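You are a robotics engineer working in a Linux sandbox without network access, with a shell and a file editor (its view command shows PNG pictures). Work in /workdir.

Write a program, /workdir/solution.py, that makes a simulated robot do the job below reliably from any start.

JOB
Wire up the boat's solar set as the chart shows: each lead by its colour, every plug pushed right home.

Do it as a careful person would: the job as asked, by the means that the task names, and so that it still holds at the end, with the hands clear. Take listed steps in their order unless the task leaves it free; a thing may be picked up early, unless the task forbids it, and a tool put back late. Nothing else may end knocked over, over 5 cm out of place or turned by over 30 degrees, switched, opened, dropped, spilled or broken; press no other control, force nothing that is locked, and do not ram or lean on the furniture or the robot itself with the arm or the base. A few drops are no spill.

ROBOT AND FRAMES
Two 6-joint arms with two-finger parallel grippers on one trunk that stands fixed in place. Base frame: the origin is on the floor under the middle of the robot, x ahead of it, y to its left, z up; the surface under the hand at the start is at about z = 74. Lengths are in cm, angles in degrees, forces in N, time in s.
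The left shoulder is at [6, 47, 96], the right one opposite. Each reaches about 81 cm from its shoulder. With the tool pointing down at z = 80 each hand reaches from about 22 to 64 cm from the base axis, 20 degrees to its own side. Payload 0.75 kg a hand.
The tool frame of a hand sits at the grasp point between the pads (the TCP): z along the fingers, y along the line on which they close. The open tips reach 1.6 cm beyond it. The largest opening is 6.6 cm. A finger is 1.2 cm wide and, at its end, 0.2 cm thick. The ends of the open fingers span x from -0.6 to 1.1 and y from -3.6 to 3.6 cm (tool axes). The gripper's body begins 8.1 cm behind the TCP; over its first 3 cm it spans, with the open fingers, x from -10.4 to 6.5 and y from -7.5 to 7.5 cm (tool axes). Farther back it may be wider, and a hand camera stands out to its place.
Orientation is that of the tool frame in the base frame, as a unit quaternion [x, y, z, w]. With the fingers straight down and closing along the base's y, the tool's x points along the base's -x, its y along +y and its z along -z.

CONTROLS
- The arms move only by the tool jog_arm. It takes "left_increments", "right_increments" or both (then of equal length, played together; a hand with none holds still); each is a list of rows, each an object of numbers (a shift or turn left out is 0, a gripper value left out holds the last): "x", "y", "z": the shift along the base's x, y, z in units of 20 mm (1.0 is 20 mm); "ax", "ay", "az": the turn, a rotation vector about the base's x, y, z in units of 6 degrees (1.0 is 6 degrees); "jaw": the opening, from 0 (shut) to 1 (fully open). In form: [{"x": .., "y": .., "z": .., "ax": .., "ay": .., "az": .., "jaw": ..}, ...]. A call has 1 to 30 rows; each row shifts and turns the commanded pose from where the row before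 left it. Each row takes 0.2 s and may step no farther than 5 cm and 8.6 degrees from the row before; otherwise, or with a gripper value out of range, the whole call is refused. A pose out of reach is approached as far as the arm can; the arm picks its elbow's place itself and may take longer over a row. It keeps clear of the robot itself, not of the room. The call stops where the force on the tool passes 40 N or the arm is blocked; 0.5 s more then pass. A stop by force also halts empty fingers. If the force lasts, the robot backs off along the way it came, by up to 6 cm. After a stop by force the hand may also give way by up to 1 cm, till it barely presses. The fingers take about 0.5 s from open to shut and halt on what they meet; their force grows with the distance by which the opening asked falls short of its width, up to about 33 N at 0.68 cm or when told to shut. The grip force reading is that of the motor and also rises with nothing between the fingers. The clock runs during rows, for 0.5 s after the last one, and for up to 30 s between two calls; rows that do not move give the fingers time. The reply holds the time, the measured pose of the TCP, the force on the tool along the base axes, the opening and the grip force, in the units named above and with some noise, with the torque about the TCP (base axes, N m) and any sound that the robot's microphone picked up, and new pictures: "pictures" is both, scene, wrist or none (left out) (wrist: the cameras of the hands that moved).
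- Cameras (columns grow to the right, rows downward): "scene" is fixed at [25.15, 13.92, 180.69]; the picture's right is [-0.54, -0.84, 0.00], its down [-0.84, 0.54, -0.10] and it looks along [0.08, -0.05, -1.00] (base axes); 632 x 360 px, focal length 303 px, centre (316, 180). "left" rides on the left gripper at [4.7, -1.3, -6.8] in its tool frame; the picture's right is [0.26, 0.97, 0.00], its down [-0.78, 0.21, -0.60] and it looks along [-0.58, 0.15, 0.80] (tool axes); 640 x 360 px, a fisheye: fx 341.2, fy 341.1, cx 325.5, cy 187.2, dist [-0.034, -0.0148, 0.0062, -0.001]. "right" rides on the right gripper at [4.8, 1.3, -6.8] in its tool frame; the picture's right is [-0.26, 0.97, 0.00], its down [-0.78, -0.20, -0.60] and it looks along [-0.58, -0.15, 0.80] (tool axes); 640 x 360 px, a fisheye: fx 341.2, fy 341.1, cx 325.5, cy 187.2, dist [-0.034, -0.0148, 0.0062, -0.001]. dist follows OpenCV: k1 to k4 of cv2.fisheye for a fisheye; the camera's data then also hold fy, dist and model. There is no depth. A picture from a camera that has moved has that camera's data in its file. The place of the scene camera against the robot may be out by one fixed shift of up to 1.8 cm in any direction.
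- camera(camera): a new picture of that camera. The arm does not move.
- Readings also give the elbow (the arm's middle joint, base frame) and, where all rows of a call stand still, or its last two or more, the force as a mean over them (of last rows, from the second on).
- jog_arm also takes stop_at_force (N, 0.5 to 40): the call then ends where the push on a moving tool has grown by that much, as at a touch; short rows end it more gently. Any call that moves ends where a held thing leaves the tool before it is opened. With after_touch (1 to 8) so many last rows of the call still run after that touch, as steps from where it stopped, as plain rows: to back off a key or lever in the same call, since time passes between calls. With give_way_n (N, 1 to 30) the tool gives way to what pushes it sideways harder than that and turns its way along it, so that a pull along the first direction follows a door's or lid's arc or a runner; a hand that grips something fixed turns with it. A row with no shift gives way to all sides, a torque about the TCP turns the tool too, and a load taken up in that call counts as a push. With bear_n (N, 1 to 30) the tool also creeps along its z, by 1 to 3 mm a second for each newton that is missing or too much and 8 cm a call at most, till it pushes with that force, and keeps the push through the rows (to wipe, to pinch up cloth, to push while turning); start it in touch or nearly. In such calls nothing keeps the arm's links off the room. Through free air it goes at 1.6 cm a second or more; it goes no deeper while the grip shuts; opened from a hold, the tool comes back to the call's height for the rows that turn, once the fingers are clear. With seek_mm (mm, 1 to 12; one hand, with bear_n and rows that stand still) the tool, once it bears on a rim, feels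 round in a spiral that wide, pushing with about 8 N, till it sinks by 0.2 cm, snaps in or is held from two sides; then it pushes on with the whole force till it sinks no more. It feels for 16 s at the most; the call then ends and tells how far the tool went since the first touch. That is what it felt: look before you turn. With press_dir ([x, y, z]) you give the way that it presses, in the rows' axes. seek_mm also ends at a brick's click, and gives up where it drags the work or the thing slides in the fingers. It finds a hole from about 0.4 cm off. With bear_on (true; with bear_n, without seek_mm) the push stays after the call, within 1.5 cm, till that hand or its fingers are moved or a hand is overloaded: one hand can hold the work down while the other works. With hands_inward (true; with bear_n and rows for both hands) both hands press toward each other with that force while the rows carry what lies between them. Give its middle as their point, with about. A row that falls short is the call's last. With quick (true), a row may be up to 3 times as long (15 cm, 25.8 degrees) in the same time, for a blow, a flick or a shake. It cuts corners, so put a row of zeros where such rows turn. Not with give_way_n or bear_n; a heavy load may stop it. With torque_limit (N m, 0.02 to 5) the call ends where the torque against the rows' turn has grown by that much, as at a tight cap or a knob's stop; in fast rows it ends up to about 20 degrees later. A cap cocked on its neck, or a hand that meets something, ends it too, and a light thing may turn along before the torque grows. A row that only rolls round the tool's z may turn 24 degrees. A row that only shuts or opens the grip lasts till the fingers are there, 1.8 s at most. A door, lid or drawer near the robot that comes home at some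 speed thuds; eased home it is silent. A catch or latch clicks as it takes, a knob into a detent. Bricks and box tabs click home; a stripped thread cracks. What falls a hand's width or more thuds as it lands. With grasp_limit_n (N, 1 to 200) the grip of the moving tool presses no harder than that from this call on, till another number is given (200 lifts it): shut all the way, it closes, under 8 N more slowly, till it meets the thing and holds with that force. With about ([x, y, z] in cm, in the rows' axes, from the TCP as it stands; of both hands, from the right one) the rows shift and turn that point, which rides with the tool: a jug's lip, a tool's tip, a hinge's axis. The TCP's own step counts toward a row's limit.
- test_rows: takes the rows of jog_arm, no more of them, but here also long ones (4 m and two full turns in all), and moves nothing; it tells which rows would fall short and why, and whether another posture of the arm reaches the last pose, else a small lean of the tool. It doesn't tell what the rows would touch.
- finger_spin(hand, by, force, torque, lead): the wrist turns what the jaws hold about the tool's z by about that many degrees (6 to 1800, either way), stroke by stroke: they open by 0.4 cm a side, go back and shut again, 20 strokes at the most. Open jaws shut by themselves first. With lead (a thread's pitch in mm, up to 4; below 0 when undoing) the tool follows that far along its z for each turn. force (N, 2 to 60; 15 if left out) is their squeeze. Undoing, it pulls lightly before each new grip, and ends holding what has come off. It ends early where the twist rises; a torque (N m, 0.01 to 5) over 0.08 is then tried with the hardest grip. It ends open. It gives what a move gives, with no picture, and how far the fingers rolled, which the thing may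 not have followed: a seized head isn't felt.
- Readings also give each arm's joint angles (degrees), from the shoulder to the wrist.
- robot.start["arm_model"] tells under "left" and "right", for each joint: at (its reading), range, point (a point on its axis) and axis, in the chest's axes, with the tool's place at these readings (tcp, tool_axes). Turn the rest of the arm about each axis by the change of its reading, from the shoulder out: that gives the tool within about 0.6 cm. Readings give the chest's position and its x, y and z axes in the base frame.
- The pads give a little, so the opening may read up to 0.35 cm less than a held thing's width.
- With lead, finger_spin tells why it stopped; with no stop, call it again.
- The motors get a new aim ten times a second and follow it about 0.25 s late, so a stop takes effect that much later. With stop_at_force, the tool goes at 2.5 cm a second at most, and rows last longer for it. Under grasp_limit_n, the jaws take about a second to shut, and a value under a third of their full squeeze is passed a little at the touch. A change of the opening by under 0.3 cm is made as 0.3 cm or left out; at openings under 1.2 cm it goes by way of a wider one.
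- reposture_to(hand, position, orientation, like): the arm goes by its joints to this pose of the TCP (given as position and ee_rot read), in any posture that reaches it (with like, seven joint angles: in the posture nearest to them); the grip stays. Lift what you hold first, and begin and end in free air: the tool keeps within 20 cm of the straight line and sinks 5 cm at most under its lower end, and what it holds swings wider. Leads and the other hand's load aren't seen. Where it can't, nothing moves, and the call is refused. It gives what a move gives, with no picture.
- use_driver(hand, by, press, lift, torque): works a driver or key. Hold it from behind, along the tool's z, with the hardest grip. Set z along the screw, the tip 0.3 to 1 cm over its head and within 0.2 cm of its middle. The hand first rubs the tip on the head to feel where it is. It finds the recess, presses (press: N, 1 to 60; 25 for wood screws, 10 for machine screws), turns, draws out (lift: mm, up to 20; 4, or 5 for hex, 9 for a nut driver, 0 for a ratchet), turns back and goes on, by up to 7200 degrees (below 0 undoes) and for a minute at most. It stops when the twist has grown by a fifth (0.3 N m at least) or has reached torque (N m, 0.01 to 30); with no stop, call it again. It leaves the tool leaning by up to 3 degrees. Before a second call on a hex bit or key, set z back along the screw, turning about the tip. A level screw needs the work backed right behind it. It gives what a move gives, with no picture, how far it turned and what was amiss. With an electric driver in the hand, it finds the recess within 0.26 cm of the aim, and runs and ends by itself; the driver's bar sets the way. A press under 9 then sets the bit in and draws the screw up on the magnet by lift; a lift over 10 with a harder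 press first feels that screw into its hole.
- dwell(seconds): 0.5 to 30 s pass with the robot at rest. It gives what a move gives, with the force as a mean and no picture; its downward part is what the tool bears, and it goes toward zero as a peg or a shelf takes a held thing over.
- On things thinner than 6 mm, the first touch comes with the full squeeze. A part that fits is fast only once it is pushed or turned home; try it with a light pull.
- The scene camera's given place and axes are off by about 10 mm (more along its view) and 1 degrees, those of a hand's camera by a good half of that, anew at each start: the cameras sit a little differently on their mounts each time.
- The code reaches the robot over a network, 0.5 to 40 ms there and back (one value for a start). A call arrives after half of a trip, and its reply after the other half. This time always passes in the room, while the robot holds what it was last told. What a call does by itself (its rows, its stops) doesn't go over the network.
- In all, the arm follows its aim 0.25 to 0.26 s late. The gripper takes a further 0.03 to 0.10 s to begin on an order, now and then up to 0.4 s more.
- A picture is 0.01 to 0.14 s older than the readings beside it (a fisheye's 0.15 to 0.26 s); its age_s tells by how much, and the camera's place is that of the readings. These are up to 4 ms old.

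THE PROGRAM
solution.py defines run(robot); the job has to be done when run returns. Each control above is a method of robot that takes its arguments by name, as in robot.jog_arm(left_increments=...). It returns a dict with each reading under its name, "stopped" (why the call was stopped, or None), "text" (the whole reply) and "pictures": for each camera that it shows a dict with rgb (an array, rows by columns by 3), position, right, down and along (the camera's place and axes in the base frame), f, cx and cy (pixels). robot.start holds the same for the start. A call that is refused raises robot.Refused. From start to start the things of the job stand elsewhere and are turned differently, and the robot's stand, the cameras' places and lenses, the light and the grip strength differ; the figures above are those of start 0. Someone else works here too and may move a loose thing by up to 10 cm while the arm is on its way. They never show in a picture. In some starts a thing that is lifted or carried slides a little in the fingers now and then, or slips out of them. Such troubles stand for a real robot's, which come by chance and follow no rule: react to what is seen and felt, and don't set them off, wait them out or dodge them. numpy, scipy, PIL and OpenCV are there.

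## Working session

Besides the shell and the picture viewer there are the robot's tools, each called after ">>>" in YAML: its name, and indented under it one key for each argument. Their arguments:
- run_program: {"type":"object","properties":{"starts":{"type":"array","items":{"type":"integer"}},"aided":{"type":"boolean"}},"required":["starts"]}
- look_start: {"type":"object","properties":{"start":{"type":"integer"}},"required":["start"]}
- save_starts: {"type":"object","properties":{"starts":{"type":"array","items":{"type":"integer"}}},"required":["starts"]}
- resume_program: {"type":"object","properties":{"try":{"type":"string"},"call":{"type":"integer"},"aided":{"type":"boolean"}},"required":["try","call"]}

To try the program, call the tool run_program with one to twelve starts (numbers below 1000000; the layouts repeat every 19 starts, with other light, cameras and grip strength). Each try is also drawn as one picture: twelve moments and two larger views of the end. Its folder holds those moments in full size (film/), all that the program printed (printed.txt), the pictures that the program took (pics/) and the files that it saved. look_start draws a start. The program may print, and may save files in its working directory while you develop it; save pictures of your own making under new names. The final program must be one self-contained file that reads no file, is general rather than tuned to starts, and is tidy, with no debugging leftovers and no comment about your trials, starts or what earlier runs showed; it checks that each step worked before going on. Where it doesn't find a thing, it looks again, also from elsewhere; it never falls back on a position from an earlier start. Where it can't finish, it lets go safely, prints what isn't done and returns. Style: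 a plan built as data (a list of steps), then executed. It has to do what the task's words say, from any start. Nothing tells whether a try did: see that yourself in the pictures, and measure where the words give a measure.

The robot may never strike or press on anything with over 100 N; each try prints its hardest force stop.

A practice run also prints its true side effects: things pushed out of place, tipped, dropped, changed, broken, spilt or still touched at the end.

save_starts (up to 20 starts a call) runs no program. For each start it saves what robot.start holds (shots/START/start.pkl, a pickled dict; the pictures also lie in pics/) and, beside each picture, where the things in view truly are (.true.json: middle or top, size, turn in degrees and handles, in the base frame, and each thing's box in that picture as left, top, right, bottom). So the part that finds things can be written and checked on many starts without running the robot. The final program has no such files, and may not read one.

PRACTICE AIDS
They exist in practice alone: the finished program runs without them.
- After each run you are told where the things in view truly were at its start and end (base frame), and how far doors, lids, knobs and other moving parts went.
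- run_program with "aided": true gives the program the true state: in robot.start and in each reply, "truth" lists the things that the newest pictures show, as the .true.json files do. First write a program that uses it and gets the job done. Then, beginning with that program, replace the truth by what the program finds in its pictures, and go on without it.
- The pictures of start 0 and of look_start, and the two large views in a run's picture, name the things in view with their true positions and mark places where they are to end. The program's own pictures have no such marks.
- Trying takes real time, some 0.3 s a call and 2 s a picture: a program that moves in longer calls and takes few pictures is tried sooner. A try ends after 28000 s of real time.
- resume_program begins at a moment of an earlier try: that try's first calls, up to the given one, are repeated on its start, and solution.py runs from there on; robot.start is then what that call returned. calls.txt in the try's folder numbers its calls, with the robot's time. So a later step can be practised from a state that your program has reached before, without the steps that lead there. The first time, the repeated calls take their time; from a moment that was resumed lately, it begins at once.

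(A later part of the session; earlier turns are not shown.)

View /workdir/v/m.png

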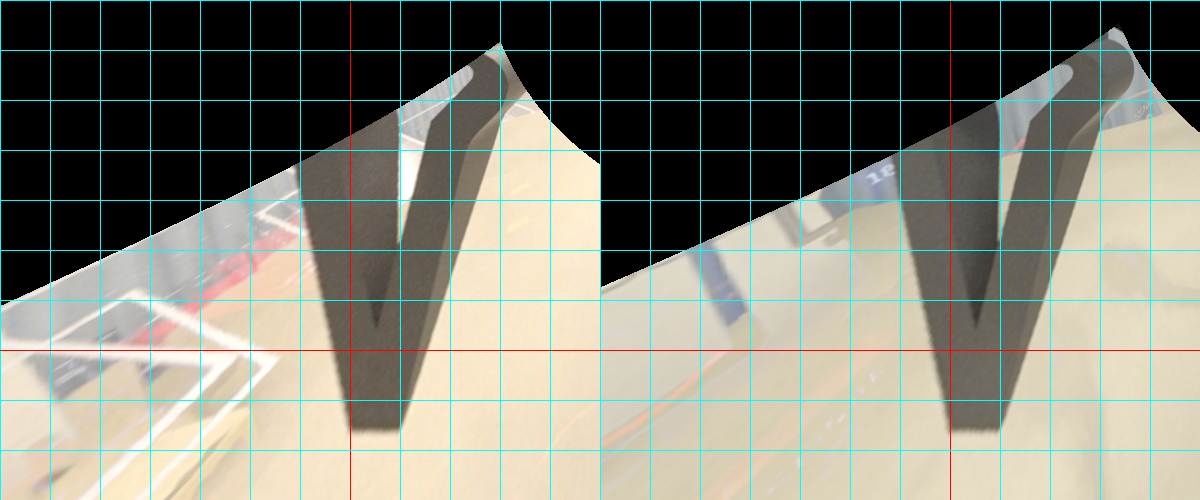

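```bash
cd /workdir && wc -l dev/*.py && cat dev/main.py | sed -n 1,420p
```

```text
   50 dev/arm.py
   61 dev/ba.py
   41 dev/base.py
   31 dev/cam.py
   21 dev/cols.py
   35 dev/dq.py
   23 dev/faces.py
   17 dev/fric.py
   16 dev/fric2.py
   18 dev/j5.py
   25 dev/kin.py
  824 dev/main.py
   19 dev/mont.py
   27 dev/ortho.py
   70 dev/plugfit.py
   15 dev/pluggeo.py
   24 dev/pluggeo2.py
   15 dev/prof.py
   12 dev/replay.py
   20 dev/rings0.py
   54 dev/sfm.py
   24 dev/show.py
   12 dev/stiff.py
   27 dev/t_cal.py
   28 dev/t_plug.py
   16 dev/tips0.py
   32 dev/tips1.py
   13 dev/top.py
   64 dev/wrap.py
 1634 total
"""Wire up the boat's solar set: five leads, ten plugs, each pushed in till it clicks.

Lengths are in cm. The rings printed round the sockets and the hands' own fingertips serve to
calibrate joints and hand cameras; all moves are planned in the frame that this gives.
"""
from collections import namedtuple

import cv2
import numpy as np
from scipy.optimize import least_squares
from scipy.spatial.transform import Rotation

# The sockets: how far left of the controller's middle, and a light (1) or dark (-1) ring.
SOCKETS = {
    "solar panel OUT": (30.25, 1),
    "battery pack OUT": (19.0, 1),
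    "controller PANEL": (8.3, -1),
    "controller BATTERY": (2.8, -1),
    "controller LOAD A": (-2.8, -1),
    "controller LOAD B": (-8.3, -1),
    "aerator POWER": (-17.0, -1),
    "fish finder POWER": (-26.0, 1),
    "fish finder SONAR": (-31.6, 1),
    "transducer SIGNAL": (-41.7, 1),
}

# The leads: the chart's two sockets, the pin's length, and the tint against the table
# (log red over green, log yellow over blue).
Lead = namedtuple("Lead", "sockets pin tint")
LEADS = {
    "yellow": Lead(("solar panel OUT", "controller PANEL"), 1.0, (0.13, 1.25)),
    "red": Lead(("battery pack OUT", "controller BATTERY"), 1.0, (1.05, 0.5)),
    "green": Lead(("controller LOAD A", "aerator POWER"), 1.0, (-0.6, 0.1)),
    "blue": Lead(("controller LOAD B", "fish finder POWER"), 1.0, (-0.4, -0.95)),
    "grey": Lead(("fish finder SONAR", "transducer SIGNAL"), 3.0, (-0.07, -0.19)),
}

TABLE = 74.0
SOCKET_LEVEL = TABLE + 4.48
RING = 0.96                            # radius of the ring round a socket
BODY = np.array([1.49, 0.74, 0.74])    # half sizes of a plug's body; its pin points along x
BODY_ROUNDING = 0.27
RESTING = TABLE + BODY[2]              # height of the middle of a plug that lies on the table
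FINGERTIP = np.array([1.0, 0.0, 1.6])  # rear corner of a finger's end, tool frame
PITCH = 25.0                           # the fingers lean forward so that the socket stays in view
FULL_OPENING = 6.6
SLACK = np.radians([0.28, 0.68, 0.45, 0.05, 0.05, 0.05])    # lag of each joint by its friction
STIFFNESS = np.degrees([1.5, 4.6, 3.6, 1.0, 2.5, 0.3])      # N m per radian
# Likely errors of an arm: six joint zeros, then its camera's shift and turn on the mount.
ERROR_SPREAD = np.r_[np.radians([1, 1, 1, 3, 3, 3]), [0.6] * 3, np.radians([0.7] * 3)]
UP = np.array([0.0, 0.0, 1.0])

Pose = namedtuple("Pose", "p R")


class Trouble(Exception):
    """A step has not worked out."""


# ---------------------------------------------------------------- geometry

def turn(vector):
    vector = np.asarray(vector, float)
    return Rotation.from_rotvec(vector.reshape(-1, 3)).as_matrix().reshape(vector.shape + (3,))


def turn_vector(matrix):
    return Rotation.from_matrix(matrix).as_rotvec()


def angle_between(first, second):
    return np.degrees(np.linalg.norm(turn_vector(first @ second.T)))


def unit(vectors):
    return vectors / np.linalg.norm(vectors, axis=-1, keepdims=True)


def compose(outer, inner):
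    return Pose(outer.p + outer.R @ inner.p, outer.R @ inner.R)


def inverse(pose):
    return Pose(-pose.R.T @ pose.p, pose.R.T)


def shifted(pose, shift):
    return Pose(pose.p + shift, pose.R)


def level(heading):
    return turn(np.radians(heading) * UP)


def heading_of(pose):
    return np.degrees(np.arctan2(pose.R[1, 0], pose.R[0, 0]))


def tool_axes(heading, pitch):
    """Fingers down, leaning forward by pitch, closing across the heading."""
    return level(heading) @ turn([0, np.radians(180 - pitch), 0])


# ---------------------------------------------------------------- arms

class Chain:
    """Kinematics of one arm."""
    JOINTS = [0, 1, 3, 4, 5, 6]

    def __init__(self, start, side):
        model = start["arm_model"][side]
        origin, axes = np.array(start["chest position"]), np.array(start["chest axes"])
        self.zero = np.radians(model["at"])[self.JOINTS]
        self.limits = np.radians(model["range"])[self.JOINTS]
        self.points = np.array(model["point"])[self.JOINTS] @ axes + origin
        self.axes = unit(np.array(model["axis"])[self.JOINTS] @ axes)
        self.tool = Pose(np.array(model["tcp"]) @ axes + origin,
                         Rotation.from_matrix((np.array(model["tool_axes"]) @ axes).T).as_matrix())

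    def links(self, q):
        """Shift and turn of each link, for one posture or for rows of them."""
        p, R = np.zeros(3), np.eye(3)
        for point, step in zip(self.points, np.moveaxis(turn(self.axes * (q - self.zero)[..., None]), -3, 0)):
            p, R = p + R @ point - R @ step @ point, R @ step
            yield Pose(p, R)

    def pose(self, q):
        *_, last = self.links(q)
        return compose(last, self.tool)

    def jacobian(self, q):
        links = list(self.links(q))
        tcp = compose(links[-1], self.tool).p
        axes = np.array([link.R @ axis for link, axis in zip(links, self.axes)])
        points = np.array([link.p + link.R @ point for link, point in zip(links, self.points)])
        return np.vstack([np.cross(axes, tcp - points).T, axes.T])

    def solve(self, goal, q):
        weight = np.repeat([1.0, 20.0], 3)
        for _ in range(40):
            now = self.pose(q)
            miss = weight * np.r_[goal.p - now.p, turn_vector(goal.R @ now.R.T)]
            if np.abs(miss).max() < 1e-3:
                break
            J = weight[:, None] * self.jacobian(q)
            q = q + np.clip(np.linalg.solve(J.T @ J + 0.1 * np.eye(6), J.T @ miss), -0.3, 0.3)
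        return q


class Arm:
    """One arm with its camera. Commands make up for the joints' errors, friction and sag."""

    def __init__(self, robot, side):
        self.robot, self.side = robot, side
        self.sign = 1 if side == "left" else -1
        self.chain = Chain(robot.start, side)
        self.errors = np.zeros(12)
        self.lag, self.sag = np.zeros(6), np.zeros(6)
        self.read(robot.start)
        self.aim = self.q.copy()
        picture = robot.start["pictures"].get(side) or robot.camera(camera=side)["pictures"][side]
        self.lens = Lens(picture)
        axes = Rotation.from_matrix(np.array([picture[k] for k in ("right", "down", "along")]).T)
        self.mount = compose(inverse(self.chain.pose(self.q)), Pose(np.array(picture["position"]), axes.as_matrix()))
        self.fingertips = None

    def read(self, reply):
        self.reply = reply
        position, rotation, angles, self.opening, force = (
            reply[f"{self.side}_{name}"] for name in ("position", "ee_rot", "joint angles", "opening", "force"))
        self.force = np.array(force)
        self.q = self.chain.solve(Pose(np.array(position), Rotation.from_quat(rotation).as_matrix()),
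                                  np.radians(angles)[Chain.JOINTS])

    @property
    def pose(self):
        return self.chain.pose(self.q + self.errors[:6])

    def posture(self, pose, near):
        return self.chain.solve(pose, near + self.errors[:6]) - self.errors[:6]

    def camera_in_tool(self, errors):
        return Pose(self.mount.p + errors[6:9], turn(errors[9:]) @ self.mount.R)

    def camera(self, q, errors):
        return compose(self.chain.pose(q + errors[:6]), self.camera_in_tool(errors))

    def stretch(self, pose):
        """How far the wrist has to be from the shoulder for this pose of the tool."""
        wrist = compose(inverse(self.chain.tool), Pose(self.chain.points[4], np.eye(3)))
        return np.linalg.norm(compose(pose, wrist).p - self.chain.points[1])

    def send(self, aims, opening=None):
        """Command these joint aims in turn; tell whether the arm went through with them."""
        rows, last = [], self.chain.pose(self.aim)
        for aim in aims:
            pose = self.chain.pose(aim)
            step = np.r_[(pose.p - last.p) / 2, np.degrees(turn_vector(pose.R @ last.R.T)) / 6]
            parts = int(max(np.linalg.norm(step[:3]) / 2.2, np.linalg.norm(step[3:]) / 1.3)) + 1
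            row = dict(zip(("x", "y", "z", "ax", "ay", "az"), map(float, step / parts)))
            if opening is not None:
                row["jaw"] = float(opening / FULL_OPENING)
            rows += [row] * parts
            last = pose
        self.aim = aims[-1]
        for first in range(0, len(rows), 30):
            self.read(self.robot.jog_arm(**{f"{self.side}_increments": rows[first:first + 30]}))
            if self.reply["stopped"] or "out of reach" in self.reply["text"]:
                self.aim, self.lag = self.q.copy(), np.zeros(6)
                return False
        return True

    def move(self, *poses, step=3.0, rest=0, opening=None):
        """Go through the poses in straight lines, step cm to a row, and rest for so many rows."""
        aims, q, last = [], self.q, self.pose
        for pose in poses:
            shift, swing = pose.p - last.p, turn_vector(pose.R @ last.R.T)
            count = int(max(np.linalg.norm(shift) / step, np.degrees(np.linalg.norm(swing)) / 6)) + 1
            for share in np.arange(1, count + 1) / count:
                after = self.posture(Pose(last.p + share * shift, turn(share * swing) @ last.R), q)
                self.lag = np.where(np.abs(after - q) > np.radians(0.03), np.sign(after - q) * SLACK, self.lag)
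                q = after
                aims.append(q + self.lag + self.sag)
            last = pose
        arrived = self.send(aims + aims[-1:] * rest, opening)
        if arrived:
            self.sag = self.aim - self.q - self.lag
        return arrived

    def press(self, pose, point, direction, force):
        """Aim at the pose, and beyond it by as much as the joints yield to a push at the point."""
        q = self.posture(pose, self.q)
        J = self.chain.jacobian(q + self.errors[:6])
        self.lag = np.sign(np.linalg.solve(J, np.r_[direction, 0, 0, 0])) * SLACK
        load = np.r_[direction, np.cross(pose.R @ point, direction)] * force / 100
        return self.send([q + self.lag + self.sag + J.T @ load / STIFFNESS] * 2)

    def set_opening(self, opening):
        self.send([self.aim] * 4, opening)

    def look(self):
        return View(self, self.robot.camera(camera=self.side)["pictures"][self.side]["rgb"])


# ---------------------------------------------------------------- pictures

class Lens:
    """A fisheye."""

    def __init__(self, picture):
        self.focus = np.array([picture["f"], picture["fy"]])
        self.centre = np.array([picture["cx"], picture["cy"]])
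        self.bending = [*picture["dist"][::-1], 1.0]

    def pixels(self, points):
        radius = np.hypot(points[..., 0], points[..., 1]) + 1e-9
        angle = np.minimum(np.arctan2(radius, points[..., 2]), 1.5)
        scale = angle * np.polyval(self.bending, angle ** 2) / radius
        return points[..., :2] * scale[..., None] * self.focus + self.centre

    def rays(self, pixels):
        flat = (pixels - self.centre) / self.focus
        angle = radius = np.linalg.norm(flat, axis=-1, keepdims=True) + 1e-9
        for _ in range(8):
            angle = radius / np.polyval(self.bending, angle ** 2)
        return np.concatenate([flat * np.sin(angle) / radius, np.cos(angle)], -1)


def sample(image, pixels, outside=np.nan):
    grid = pixels.reshape(len(pixels), -1, 2).astype(np.float32)
    values = cv2.remap(image, grid, None, cv2.INTER_LINEAR, borderValue=(outside,) * 3)
    return values.reshape(pixels.shape[:-1] + image.shape[2:])


def peaks(score, least, apart):
    """Columns and rows of the local maxima, the best first."""
    rows, columns = np.nonzero((score >= cv2.dilate(score, np.ones((apart, apart)))) & (score > least))
    return np.c_[columns, rows][np.argsort(-score[rows, columns])]


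class View:
    """A hand camera's picture with the posture that it was taken in."""

    def __init__(self, arm, rgb):
        self.arm, self.lens, self.q = arm, arm.lens, arm.q
        self.rgb = np.asarray(rgb, np.float32)
        self.light = np.log(self.rgb[..., :2].mean(2) + 15)

    def likeness(self, colour):
        """For each pixel, from 0 to 1, how much it looks like this lead."""
        red, green, blue = cv2.split(self.rgb)
        green = np.where(green > 248, np.maximum(green, 1.2 * blue), green)    # overexposed table
        red = np.where(red > 248, np.maximum(red, 1.13 * green), red)
        r, g, b = np.log([red + 8, green + 8, blue + 8])
        tint = cv2.GaussianBlur(np.dstack([r - g, (r + g) / 2 - b]), (0, 0), 0.7)
        bright = np.max([red, green, blue], 0)
        floor = np.s_[:len(bright) // 3]    # the camera hangs upside down
        table = np.percentile(bright[floor], 70)
        tint -= np.median(tint[floor][bright[floor] > 0.7 * table], 0)
        wanted = np.array(LEADS[colour].tint)
        along = tint @ wanted / (wanted @ wanted)
        across = np.abs(tint @ [wanted[1], -wanted[0]]) / (wanted @ wanted)
        match = np.clip(np.minimum(along - 0.7 * across - 0.15, 2.6 - along) / 0.45, 0, 1)
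        return np.float32(match * np.clip((bright / table - 0.28) / 0.12, 0, 1))

    @property
    def camera(self):
        return self.arm.camera(self.q, self.arm.errors)

    def pixels(self, points):
        camera = self.camera
        return self.lens.pixels((points - camera.p) @ camera.R)

    def on_plane(self, pixels, point, normal):
        camera = self.camera
        rays = self.lens.rays(pixels) @ camera.R.T
        return camera.p + rays * ((point - camera.p) @ normal / (rays @ normal))[..., None]


def find_rings(view, face, width, height, shade, least):
    """Pixels of socket rings within so much of the face's origin, in its y-z plane."""
    scale = 12
    across, up = np.meshgrid(*(np.arange(-int(scale * (h + 1.2)), int(scale * (h + 1.2)) + 1) / scale
                               for h in (width, height)))
    points = face.p + across[..., None] * face.R[:, 1] + up[..., None] * face.R[:, 2]
    patch = cv2.GaussianBlur(sample(view.light, view.pixels(points)), (5, 5), 0.8)
    slopes = np.nan_to_num(np.gradient(patch))
    slopes /= np.hypot(*slopes) + 0.012
    offsets = np.mgrid[-14:15, -14:15] / scale
    radius = np.hypot(*offsets) + 1e-9
    rim = np.exp(-((radius - RING) / 0.08) ** 2)
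    score = sum(cv2.filter2D(slope, -1, -shade * offset / radius * rim / rim.sum(), borderType=cv2.BORDER_CONSTANT)
                for slope, offset in zip(slopes, offsets))
    found = (fit_ring(view, Pose(points[row, column], face.R), shade) for column, row in peaks(score, least, 25))
    return [pixel for pixel in found if pixel is not None]


def fit_ring(view, guess, shade):
    """The pixel of a ring's centre, from the part of its rim that shows; None for no ring."""
    angles = np.linspace(0, 2 * np.pi, 48, endpoint=False)
    spokes = np.cos(angles)[:, None] * guess.R[:, 1] + np.sin(angles)[:, None] * guess.R[:, 2]
    radii = RING + np.linspace(-0.3, 0.3, 31)
    profiles = sample(view.rgb[..., :2].mean(2), view.pixels(guess.p + radii[:, None] * spokes[:, None]))
    drop = np.nan_to_num(shade * (profiles[:, :-4] - profiles[:, 4:]))
    near = np.abs(np.arange(drop.shape[1]) - drop.argmax(1)[:, None]) <= 5
    weights = np.maximum(drop - 0.6 * drop.max(1, keepdims=True), 0) * near + 1e-9
    rim = weights @ radii[2:-2] / weights.sum(1)
    terms = np.c_[np.cos(angles), np.sin(angles), np.ones(48)]
    clear = drop.max(1) > max(0.3 * np.percentile(drop.max(1), 70), 3)
    circle = np.array([0, 0, RING])
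    for tolerance in (0.2, 0.1, 0.06, 0.04, 0.03, 0.03):
        trust = clear / (1 + ((rim - terms @ circle) / tolerance) ** 2) ** 2
        circle = np.linalg.solve(terms.T * trust @ terms + 0.01 * np.eye(3), terms.T * trust @ rim + [0, 0, 0.01 * RING])
    if np.mean(clear & (np.abs(rim - terms @ circle) < 0.05)) < 0.55 or abs(circle[2] - RING) > 0.12:
        return None
    return view.pixels(guess.p + guess.R[:, 1:] @ circle[:2])


def outline(plug, eye):
    """Points and outward normals of a plug body's outline, seen from the eye."""
    eye = (eye - plug.p) @ plug.R
    core = BODY - BODY_ROUNDING
    points, normals = [], []
    for along, sides in ((0, [1, 2]), (1, [0, 2]), (2, [0, 1])):
        for signs in ((-1, -1), (-1, 1), (1, -1), (1, 1)):
            if np.sum(signs * eye[sides] > BODY[sides]) == 1:
                edge = np.zeros((7 if along else 14, 3))
                edge[:, along] = np.linspace(-core[along], core[along], len(edge))
                edge[:, sides] = signs * core[sides]
                normal = unit(np.cross(np.eye(3)[along], edge - eye))
                normal *= np.sign(normal[:, sides] @ signs)[:, None]
                points.append(edge + BODY_ROUNDING * normal)
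                normals.append(normal)
    points, normals = np.vstack(points), np.vstack(normals)
    tail = np.outer(np.linspace(-BODY[0], -4, 12), [1, 0, 0])
    clear = np.linalg.norm(np.cross(unit(points - eye)[:, None], tail - eye), axis=2).min(1) > 0.45
    return plug.p + points[clear] @ plug.R.T, normals[clear] @ plug.R.T


def fit_plug(view, likeness, guess, spread):
    """Lay a plug's outline on the picture, from a guess that is good to the spread (cm and degrees
    along the plug's axes). Gives its pose and the share of the outline that the picture bears out."""
    camera, plug = view.camera, guess
    scale = view.lens.focus[0] / np.linalg.norm(guess.p - camera.p)
    firmness = np.diag(np.r_[spread[:3], np.radians(spread[3:])] ** -2.0)
    for reach in np.maximum(scale * np.array([0.4, 0.4, 0.3, 0.2, 0.15, 0.1, 0.1]), 3):
        points, normals = outline(plug, camera.p)
        pixels = view.pixels(points)
        outward = unit(view.pixels(points + 0.01 * normals) - pixels)
        steps = np.arange(-reach - 1, reach + 1.1, 0.5)
        lines = pixels[:, None] + steps[:, None] * outward[:, None]
        like, shades = sample(likeness, lines), sample(view.rgb, lines)
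        drop = np.nan_to_num(like[:, :-4] - like[:, 4:])
        near = np.abs(np.arange(drop.shape[1]) - drop.argmax(1)[:, None]) <= 3
        change = np.nan_to_num(((shades[:, :-4] - shades[:, 4:]) ** 2).sum(2)) * near
        weights = np.maximum(change - 0.4 * change.max(1, keepdims=True), 0) + 1e-9
        off = weights @ steps[2:-2] / weights.sum(1)
        clear = drop.max(1) > 0.2
        trust = clear / (1 + (off / (reach / 4)) ** 2)
        J = scale * np.c_[normals @ guess.R, np.cross(points - plug.p, normals) @ guess.R]
        back = np.r_[(guess.p - plug.p) @ guess.R, turn_vector(guess.R @ plug.R.T) @ guess.R]
        step = np.linalg.solve(J.T * trust @ J + firmness, J.T * trust @ off + firmness @ back)
        plug = Pose(plug.p + guess.R @ step[:3], turn(guess.R @ step[3:]) @ plug.R)
    return plug, np.mean(clear & (np.abs(off) < max(1.2, 0.05 * scale)))


def find_plugs(view, colour, row):
    """The plugs of this colour that lie on the table, each with its support in the picture."""
    likeness, scale = view.likeness(colour), 8
    ground = np.dstack(np.meshgrid(np.arange(0, 45, 1 / scale), np.arange(-35, 35, 1 / scale), 0.0))
    ground += np.r_[view.camera.p[:2], RESTING]
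    footprint = np.nan_to_num(np.min([sample(likeness, view.pixels(ground + height * UP)) for height in (-0.5, 0.5)], 0))
    footprint[row.gap(ground) < 0.3] = 0
    cells = np.dstack(np.meshgrid(*[np.arange(-22, 23) / scale] * 2))
    headings, scores = np.arange(-90, 90, 10), []
    for heading in headings:
        beyond = (np.abs(cells @ level(heading)[:2, :2]) - BODY[:2]).max(2)
        inside, around = beyond < -0.1, (beyond > 0.2) & (beyond < 0.7)
        scores.append(cv2.filter2D(footprint, -1, inside / inside.sum() - around / around.sum()))
    plugs = []
```

```bash
cd /workdir && cat dev/main.py | sed -n 420,1000p
```

```text
    plugs = []
    for column, line in peaks(np.max(scores, 0), 0.4, 2 * scale + 1)[:4]:
        heading = headings[np.argmax([score[line, column] for score in scores])]
        plug, support = fit_plug(view, likeness, Pose(ground[line, column], level(heading)), [1, 1, 0.05, 1, 1, 15])
        fan = np.array([level(a)[:, 0] for a in np.arange(-40, 41, 1.5)]) @ plug.R.T
        fan = (LEADS[colour].pin + np.arange(2.4, 5, 0.3))[:, None, None] * fan
        cable = [(np.nan_to_num(sample(likeness, view.pixels(spots))) * (row.gap(spots) > 2.5)).max(1).mean()
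                 for spots in (plug.p - 0.45 * UP + way * fan for way in (1, -1))]
        if cable[0] > cable[1] + 0.4 * plug.R[0, 0]:
            plug = Pose(plug.p, plug.R @ level(180))
        if support > 0.5 and all(np.linalg.norm(plug.p - other.p) > 1.4 for other, _ in plugs):
            plugs.append((plug, support))
    return plugs


def find_fingertips(views):
    """Pixels of the two open fingers' rear corners: the fingers alone stay dark in all views."""
    arm = views[0].arm
    image = cv2.GaussianBlur(np.max([view.rgb.max(2) for view in views], 0), (0, 0), 0.7)
    corners = []
    for side in (-1, 1):
        edge = FINGERTIP + [[0, side * FULL_OPENING / 2, 0], [0, side * (FULL_OPENING / 2 + 1), -1]]
        tip, behind = arm.lens.pixels((edge - arm.mount.p) @ arm.mount.R)
        left, top = np.maximum(tip - 65, 0).astype(int)
        window = image[top:top + 130, left:left + 130]
        dark, bright = np.percentile(window, [2, 75])
        _, labels, stats, _ = cv2.connectedComponentsWithStats(np.uint8(window < 0.7 * dark + 0.3 * bright))
        finger = np.argwhere(labels == 1 + stats[1:, cv2.CC_STAT_AREA].argmax())[:, ::-1] + [left, top]
        corner = np.float32([[finger[(finger @ (tip - behind)).argmax()]]])
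        corners.append(cv2.cornerSubPix(image, corner, (6, 6), (1, 1), (3, 30, 0.01))[0, 0])
    return np.array(corners)


# ---------------------------------------------------------------- calibration

class Row:
    """The devices' common front, fitted together with the arms' errors to all rings seen."""

    def __init__(self, arms):
        self.arms = arms
        self.place = None    # x, y and heading of the controller's front
        self.sightings = {arm: [] for arm in arms}

    def socket(self, name, place=None):
        """A socket's mouth, with x pointing into it."""
        x, y, heading = self.place if place is None else place
        axes = level(heading)
        return Pose(np.array([x, y, SOCKET_LEVEL]) + SOCKETS[name][0] * axes[:, 1], axes)

    def gap(self, points):
        """How far in front of the devices these points are."""
        face = self.socket("controller BATTERY")
        return (face.p - points) @ face.R[:, 0]

    def recognise(self, views):
        """Search one arm's views for the pattern of the sockets, wherever the row may stand."""
        rings = []
        for view in views:
            for shade in (1, -1):
                pixels = []
                for ahead in np.arange(12.0, 42.0, 3.0):
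                    face = Pose(np.r_[view.camera.p[:2] + [ahead, 0], SOCKET_LEVEL], np.eye(3))
                    for pixel in find_rings(view, face, 30, 3.5, shade, 0.55):
                        if all(np.linalg.norm(pixel - other) > 5 for other in pixels):
                            pixels.append(pixel)
                rings += [(view, shade, pixel) for pixel in pixels]
        if not rings:
            return False
        spots = np.array([view.on_plane(pixel, SOCKET_LEVEL * UP, UP)[:2] for view, _, pixel in rings])
        offsets, shades = np.array(list(SOCKETS.values())).T
        alike = np.array([shade for _, shade, _ in rings])[:, None] == shades
        best = (0,)
        for heading in np.arange(-20, 21, 2.0):
            axes = level(heading)[:2, :2]
            origins = (spots @ axes)[:, None] - offsets[:, None] * [0, 1]
            for origin in origins[alike]:
                match = alike * np.maximum(1 - (((origins - origin) / [3.5, 2.5]) ** 2).sum(2), 0)
                if match.max(1).sum() > best[0]:
                    best = (match.max(1).sum(), match, np.r_[axes @ origin, heading])
        _, match, place = best
        named = [(view.q, list(SOCKETS)[row.argmax()], pixel) for (view, _, pixel), row in zip(rings, match) if row.any()]
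        if len({SOCKETS[name][1] for _, name, _ in named}) < 2 or len({name for _, name, _ in named}) < 4:
            return False
        self.place = place if self.place is None else self.place
        self.sightings[views[0].arm] = named
        self.adjust()
        return True

    def observe(self, view, names):
        """Look for these sockets' rings where they should be, and learn from those found."""
        found = {}
        for name in names:
            socket = self.socket(name)
            if unit(socket.p - view.camera.p) @ socket.R[:, 0] > 0.45:
                for pixel in find_rings(view, socket, 0.8, 0.8, SOCKETS[name][1], 0.4)[:1]:
                    found[name] = pixel
                    self.sightings[view.arm].append((view.q, name, pixel))
        if found:
            self.adjust()
        return found

    def misses(self, arm, errors, place):
        """What this arm's rings and fingertips are off by, in units of their likely error."""
        misses = [errors / ERROR_SPREAD]
        if arm.fingertips is not None:
            camera = arm.camera_in_tool(errors)
            tips = FINGERTIP + np.outer([-0.5, 0.5], [0, FULL_OPENING, 0])
            misses.append((arm.lens.pixels((tips - camera.p) @ camera.R) - arm.fingertips).ravel() / 0.5)
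        if self.sightings[arm]:
            postures, names, pixels = zip(*self.sightings[arm])
            cameras = arm.camera(np.array(postures), errors)
            mouths = {name: self.socket(name, place).p for name in set(names)}
            points = np.einsum("ni,nij->nj", [mouths[name] for name in names] - cameras.p, cameras.R)
            spread = np.hypot(0.5, 20 / np.linalg.norm(points, axis=1, keepdims=True))
            off = (arm.lens.pixels(points) - pixels) / spread
            misses.append((off / (1 + (off ** 2).sum(1, keepdims=True) / 9) ** 0.3).ravel())
        return np.concatenate(misses)

    def adjust(self):
        def misses(values):
            return np.concatenate([self.misses(arm, errors, values[:3])
                                   for arm, errors in zip(self.arms, values[3:].reshape(-1, 12))])
        guess = np.concatenate([self.place] + [arm.errors for arm in self.arms])
        values = least_squares(misses, guess, x_scale=np.r_[1, 1, 1, ERROR_SPREAD, ERROR_SPREAD], ftol=1e-4).x
        self.place = values[:3]
        for arm, errors in zip(self.arms, values[3:].reshape(-1, 12)):
            arm.errors = errors


# ---------------------------------------------------------------- the job

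def grasp_pose(plug, pitch=PITCH):
    """The tool round a plug that lies on the table, its fingertips just clear of the top."""
    axes = tool_axes(heading_of(plug), pitch)
    corner = plug.p - 0.25 * level(heading_of(plug))[:, 0]
    corner[2] = max(plug.p[2], RESTING) - 0.54
    return Pose(corner - axes @ FINGERTIP, axes)


def backed(pose, back, up):
    """The tool's pose drawn back against its heading, and raised."""
    return shifted(pose, -back * unit(np.cross(pose.R[:, 1], UP)) + up * UP)


def seated_pose(socket, roll=0.0):
    return Pose(socket.p - BODY[0] * socket.R[:, 0], socket.R @ turn([np.radians(roll), 0, 0]))


class Job:
    def __init__(self, robot):
        self.arms = [Arm(robot, "left"), Arm(robot, "right")]
        self.row = Row(self.arms)
        self.loose = {colour: [] for colour in LEADS}    # plugs last seen on the table
        self.filled = set()
        self.working = None

    # -------- getting about

    def park(self, arm):
        here = arm.pose
        arm.move(shifted(here, max(90 - here.p[2], 0) * UP),
                 Pose(np.array([32, arm.sign * 44, 98]), tool_axes(0, 10)), step=4, opening=FULL_OPENING)

    def use(self, arm):
        if self.working not in (arm, None):
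            self.park(self.working)
        self.working = arm

    def travel(self, arm, goal, **how):
        """Over the cables and the plugs in their sockets to a pose, and come to rest there."""
        here = arm.pose
        if np.linalg.norm((goal.p - here.p)[:2]) > 4:
            height = max(84, min(here.p[2], goal.p[2]))
            way = [shifted(pose, max(height - pose.p[2], 0) * UP) for pose in (here, goal)]
            arm.move(*way, **how)
        return arm.move(goal, rest=2, **how)

    def look(self, arm):
        view = arm.look()
        rings = self.row.observe(view, [name for name in SOCKETS if name not in self.filled])
        return view, rings

    # -------- finding things

    def survey(self):
        for arm in self.arms:
            self.park(arm)
        for arm in self.arms:
            self.use(arm)
            views = []
            for x, y, z, pitch in ((34, 37, 94, 15), (32, 23, 94, 10), (34, 9, 94, 15),
                                   (30, 2, 94, 25), (38, 16, 92, 25), (38, 30, 92, 25), (28, 44, 96, 30)):
                arm.move(Pose(np.array([x, arm.sign * y, z]), tool_axes(0, pitch)), rest=3)
                views.append(arm.look())
                if len(views) >= 3:
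                    arm.fingertips = find_fingertips(views)
                    if self.row.recognise(views):
                        break
            else:
                raise Trouble("the sockets are not to be seen")
            for view in views:
                self.row.observe(view, SOCKETS)
            for offset, heading in ((8, -15), (26, 10)):
                middle = Pose(np.r_[self.row.place[:2], 85], level(self.row.place[2]))
                spot = middle.p + middle.R @ [-14, arm.sign * offset + (arm.sign - 1) * 3, 0]
                self.travel(arm, Pose(spot, tool_axes(arm.sign * heading, PITCH)))
                views.append(self.look(arm)[0])
            for colour in LEADS:
                self.note_plugs(colour, views)

    def note_plugs(self, colour, views):
        """Put the plugs that these views show in place of those remembered nearby."""
        seen = sorted((found for view in views for found in find_plugs(view, colour, self.row)), key=lambda found: -found[1])
        kept = []
        for plug in [plug for plug, _ in seen] + self.loose[colour]:
            if all(np.linalg.norm(plug.p - other.p) > 2 for other in kept):
                kept.append(plug)
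        self.loose[colour] = kept[:2]
        return [plug for plug, _ in seen]

    def search(self, colour):
        """Sweep the table for a lead's loose plugs, starting before its sockets."""
        names = LEADS[colour].sockets
        middle = np.mean([self.row.socket(name).p for name in names], 0)
        spots = [np.array([middle[0] - back, y, 90]) for y in np.arange(-48, 57, 13.0) for back in (15, 26)]
        self.loose[colour], views = [], []
        for spot in sorted(spots, key=lambda spot: np.linalg.norm(spot - middle))[:12]:
            arm = self.arms[0] if spot[1] > 0 else self.arms[1]
            self.use(arm)
            self.travel(arm, Pose(spot, tool_axes(0, 10)), opening=FULL_OPENING)
            self.note_plugs(colour, [self.look(arm)[0]])
            if len(self.loose[colour]) >= len(set(names) - self.filled):
                break
        if not self.loose[colour]:
            raise Trouble(f"no loose {colour} plug is to be seen")

    # -------- one plug

    def connect(self, colour, name):
        for _ in range(6):
            try:
                if len(self.loose[colour]) < len(set(LEADS[colour].sockets) - self.filled):
                    self.search(colour)
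                other = next(other for other in LEADS[colour].sockets if other != name)
                towards = self.row.socket(name).p - self.row.socket(other).p
                plug = max(self.loose[colour], key=lambda plug: plug.p @ towards)
                arm = min(self.arms, key=lambda arm: self.effort(arm, plug, name))
                self.use(arm)
                held = self.pick(arm, colour, plug)
                self.insert(arm, colour, held, name)
                return
            except Trouble as trouble:
                print(f"{colour} plug to {name}: {trouble}")
                self.let_go(self.working)
        raise Trouble(f"the {colour} plug did not go into {name}")

    def roll_for(self, arm, held, name):
        """The least roll about the pin that brings the socket within easy reach, and the stretch left."""
        for roll in -arm.sign * np.arange(0, 26, 5.0):
            stretch = arm.stretch(compose(seated_pose(self.row.socket(name), roll), inverse(held)))
            if stretch < 55.5:
                break
        return roll, stretch

    def effort(self, arm, plug, name):
        grasp = grasp_pose(plug)
        roll, stretch = self.roll_for(arm, compose(inverse(grasp), plug), name)
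        return max(arm.stretch(grasp), stretch + abs(roll) / 10)

    def pick(self, arm, colour, plug):
        """Take a plug off the table; gives its pose in the tool's frame."""
        self.loose[colour] = [other for other in self.loose[colour] if other is not plug]
        for _ in range(3):
            self.travel(arm, backed(grasp_pose(plug), 5.5, 5), opening=FULL_OPENING)
            view, _ = self.look(arm)
            seen = [other for other, _ in find_plugs(view, colour, self.row)]
            if not seen:
                raise Trouble("the plug is gone from its place")
            expected, plug = plug, min(seen, key=lambda other: np.linalg.norm(other.p - plug.p))
            if np.linalg.norm(plug.p - expected.p) < 2.5 and angle_between(plug.R, expected.R) < 25:
                break
        plug, _ = fit_plug(view, view.likeness(colour), plug, [1, 1, 0.15, 2, 2, 10])
        note('hover', arm, view, colour, plug, _)
        arm.move(backed(grasp_pose(plug), 1.3, 2.8), opening=3.2)
        arm.move(backed(grasp_pose(plug), 0.8, 1.8), rest=2)
        view, _ = self.look(arm)
        plug, support = fit_plug(view, view.likeness(colour), plug, [1, 1, 0.15, 2, 2, 10])
        note('near', arm, view, colour, plug, support)
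        if support < 0.4:
            raise Trouble("the plug is not under the fingers")
        grasp = grasp_pose(plug)
        for share in (0.5, 0.2, 0.0):
            arm.move(backed(grasp, 0.8 * share, 1.8 * share), step=1)
        note('down', arm, grasp)
        held = compose(inverse(arm.pose), plug)
        arm.set_opening(0)
        note('shut', arm, grasp)
        self.check_grip(arm)
        arm.move(backed(arm.pose, 1, 3), step=1)
        return Pose(held.p * [1, 0, 1], tool_axes(0, PITCH).T)

    def check_grip(self, arm):
        if not 1.15 < arm.opening < 1.7:
            raise Trouble(f"the fingers stand {arm.opening:.1f} cm apart, so they hold no plug squarely")

    def find_held(self, view, colour, held):
        """Where the plug sits between the fingers now; it may have slid or tipped."""
        tool, likeness = view.arm.pose, view.likeness(colour)
        best, most = held, 0
        for slide, drop, tip in [(0, 0, 0)] + [(s, d, t) for s in (0, -0.6, 0.6) for d in (0, 0.5) for t in (0, 15, -15)]:
            guess = compose(compose(tool, held), Pose(np.array([slide, 0, -drop]), turn([0, np.radians(tip), 0])))
            plug, support = fit_plug(view, likeness, guess, [0.5, 0.1, 0.5, 1, 8, 1])
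            if support > most:
                best, most = plug, support
            if most > 0.8:
                break
        note('held', view.arm, view, colour, best, most)
        if most < 0.45:
            raise Trouble("the plug is not to be made out between the fingers")
        return compose(inverse(tool), best)

    def insert(self, arm, colour, held, name):
        pin = LEADS[colour].pin
        roll, _ = self.roll_for(arm, held, name)
        socket = self.row.socket(name)
        home = compose(seated_pose(socket, roll), inverse(held))
        self.travel(arm, shifted(home, -(pin + 4.5) * socket.R[:, 0]), step=2)
        for attempt in range(3):
            for _ in range(3):
                arm.move(shifted(home, -(pin + 2.2) * socket.R[:, 0]), step=1, rest=2)
                self.check_grip(arm)
                view, rings = self.look(arm)
                held = self.find_held(view, colour, held)
                socket = self.row.socket(name)
                if name in rings:
                    socket = Pose(view.on_plane(rings[name], socket.p, socket.R[:, 0]), socket.R)
                home = compose(seated_pose(socket, roll), inverse(held))
                aside = np.linalg.norm(np.cross(home.p - arm.pose.p, socket.R[:, 0]))
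                note('ring', arm, name, name in rings, socket, aside, angle_between(home.R, arm.pose.R), roll)
                if name in rings and aside < 0.35 and angle_between(home.R, arm.pose.R) < 3:
                    break
            if self.push(arm, home, held, socket.R[:, 0], pin):
                break
            arm.move(shifted(home, -(pin + 3) * socket.R[:, 0]), step=0.7)
        else:
            raise Trouble("the plug does not click in")
        self.filled.add(name)
        arm.move(arm.pose)
        arm.set_opening(2.8)
        arm.move(backed(arm.pose, 1.5, 2), step=1, rest=2)
        view, _ = self.look(arm)
        plug, support = fit_plug(view, view.likeness(colour), seated_pose(socket, roll), [1, 0.05, 0.05, 5, 2, 2])
        note('seated', arm, view, colour, plug, support, (plug.p - seated_pose(socket).p) @ socket.R)
        arm.move(backed(arm.pose, 3, 4))

    def push(self, arm, home, held, axis, pin):
        """Bring the pin to the socket's mouth and push straight on, ever harder, till the click."""
        for gap in (1.4, 0.9, 0.5, 0.2):
            arm.move(shifted(home, -(pin + gap) * axis))
        force, left = 0, pin + 0.2
        note('mouth', arm, shifted(home, -(pin + 0.2) * axis))
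        while force <= 32:
            arm.press(shifted(home, (0.25 - left) * axis), held.p, axis, force)
            before, left = left, (home.p - arm.pose.p) @ axis
            note('push', arm, home, force)
            if "snap" in arm.reply["text"]:
                return True
            if before - left < 0.12:
                force += 4
            if force > 12 and left > pin - 0.15 or left < -0.6:
                break
        return False

    def let_go(self, arm):
        """Lay down what the fingers hold, well before the devices, and lift the open hand."""
        if 0.3 < arm.opening < 2.4 and arm.pose.p[2] > TABLE + 2.6:
            here = arm.pose
            spot = here.p - max(9 - self.row.gap(here.p), 0) * level(self.row.place[2])[:, 0]
            arm.move(Pose(spot, here.R), Pose(np.r_[spot[:2], TABLE + 2.5], tool_axes(self.row.place[2], PITCH)), step=1)
        arm.set_opening(3.2)
        arm.move(backed(arm.pose, 3, 6))

    def clear(self):
        self.park(self.working)


PLAN = [("survey",)]
PLAN += [("connect", colour, name) for colour in ("red", "yellow", "green", "blue", "grey") for name in LEADS[colour].sockets]
PLAN += [("clear",)]


def note(*a):
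    pass


def run(robot):
    job = Job(robot)
    for action, *details in PLAN:
        note('step', action, details)
        try:
            getattr(job, action)(*details)
        except Trouble as trouble:
            print(f"Not done: {trouble}.")
            if action == "survey":
                return
```

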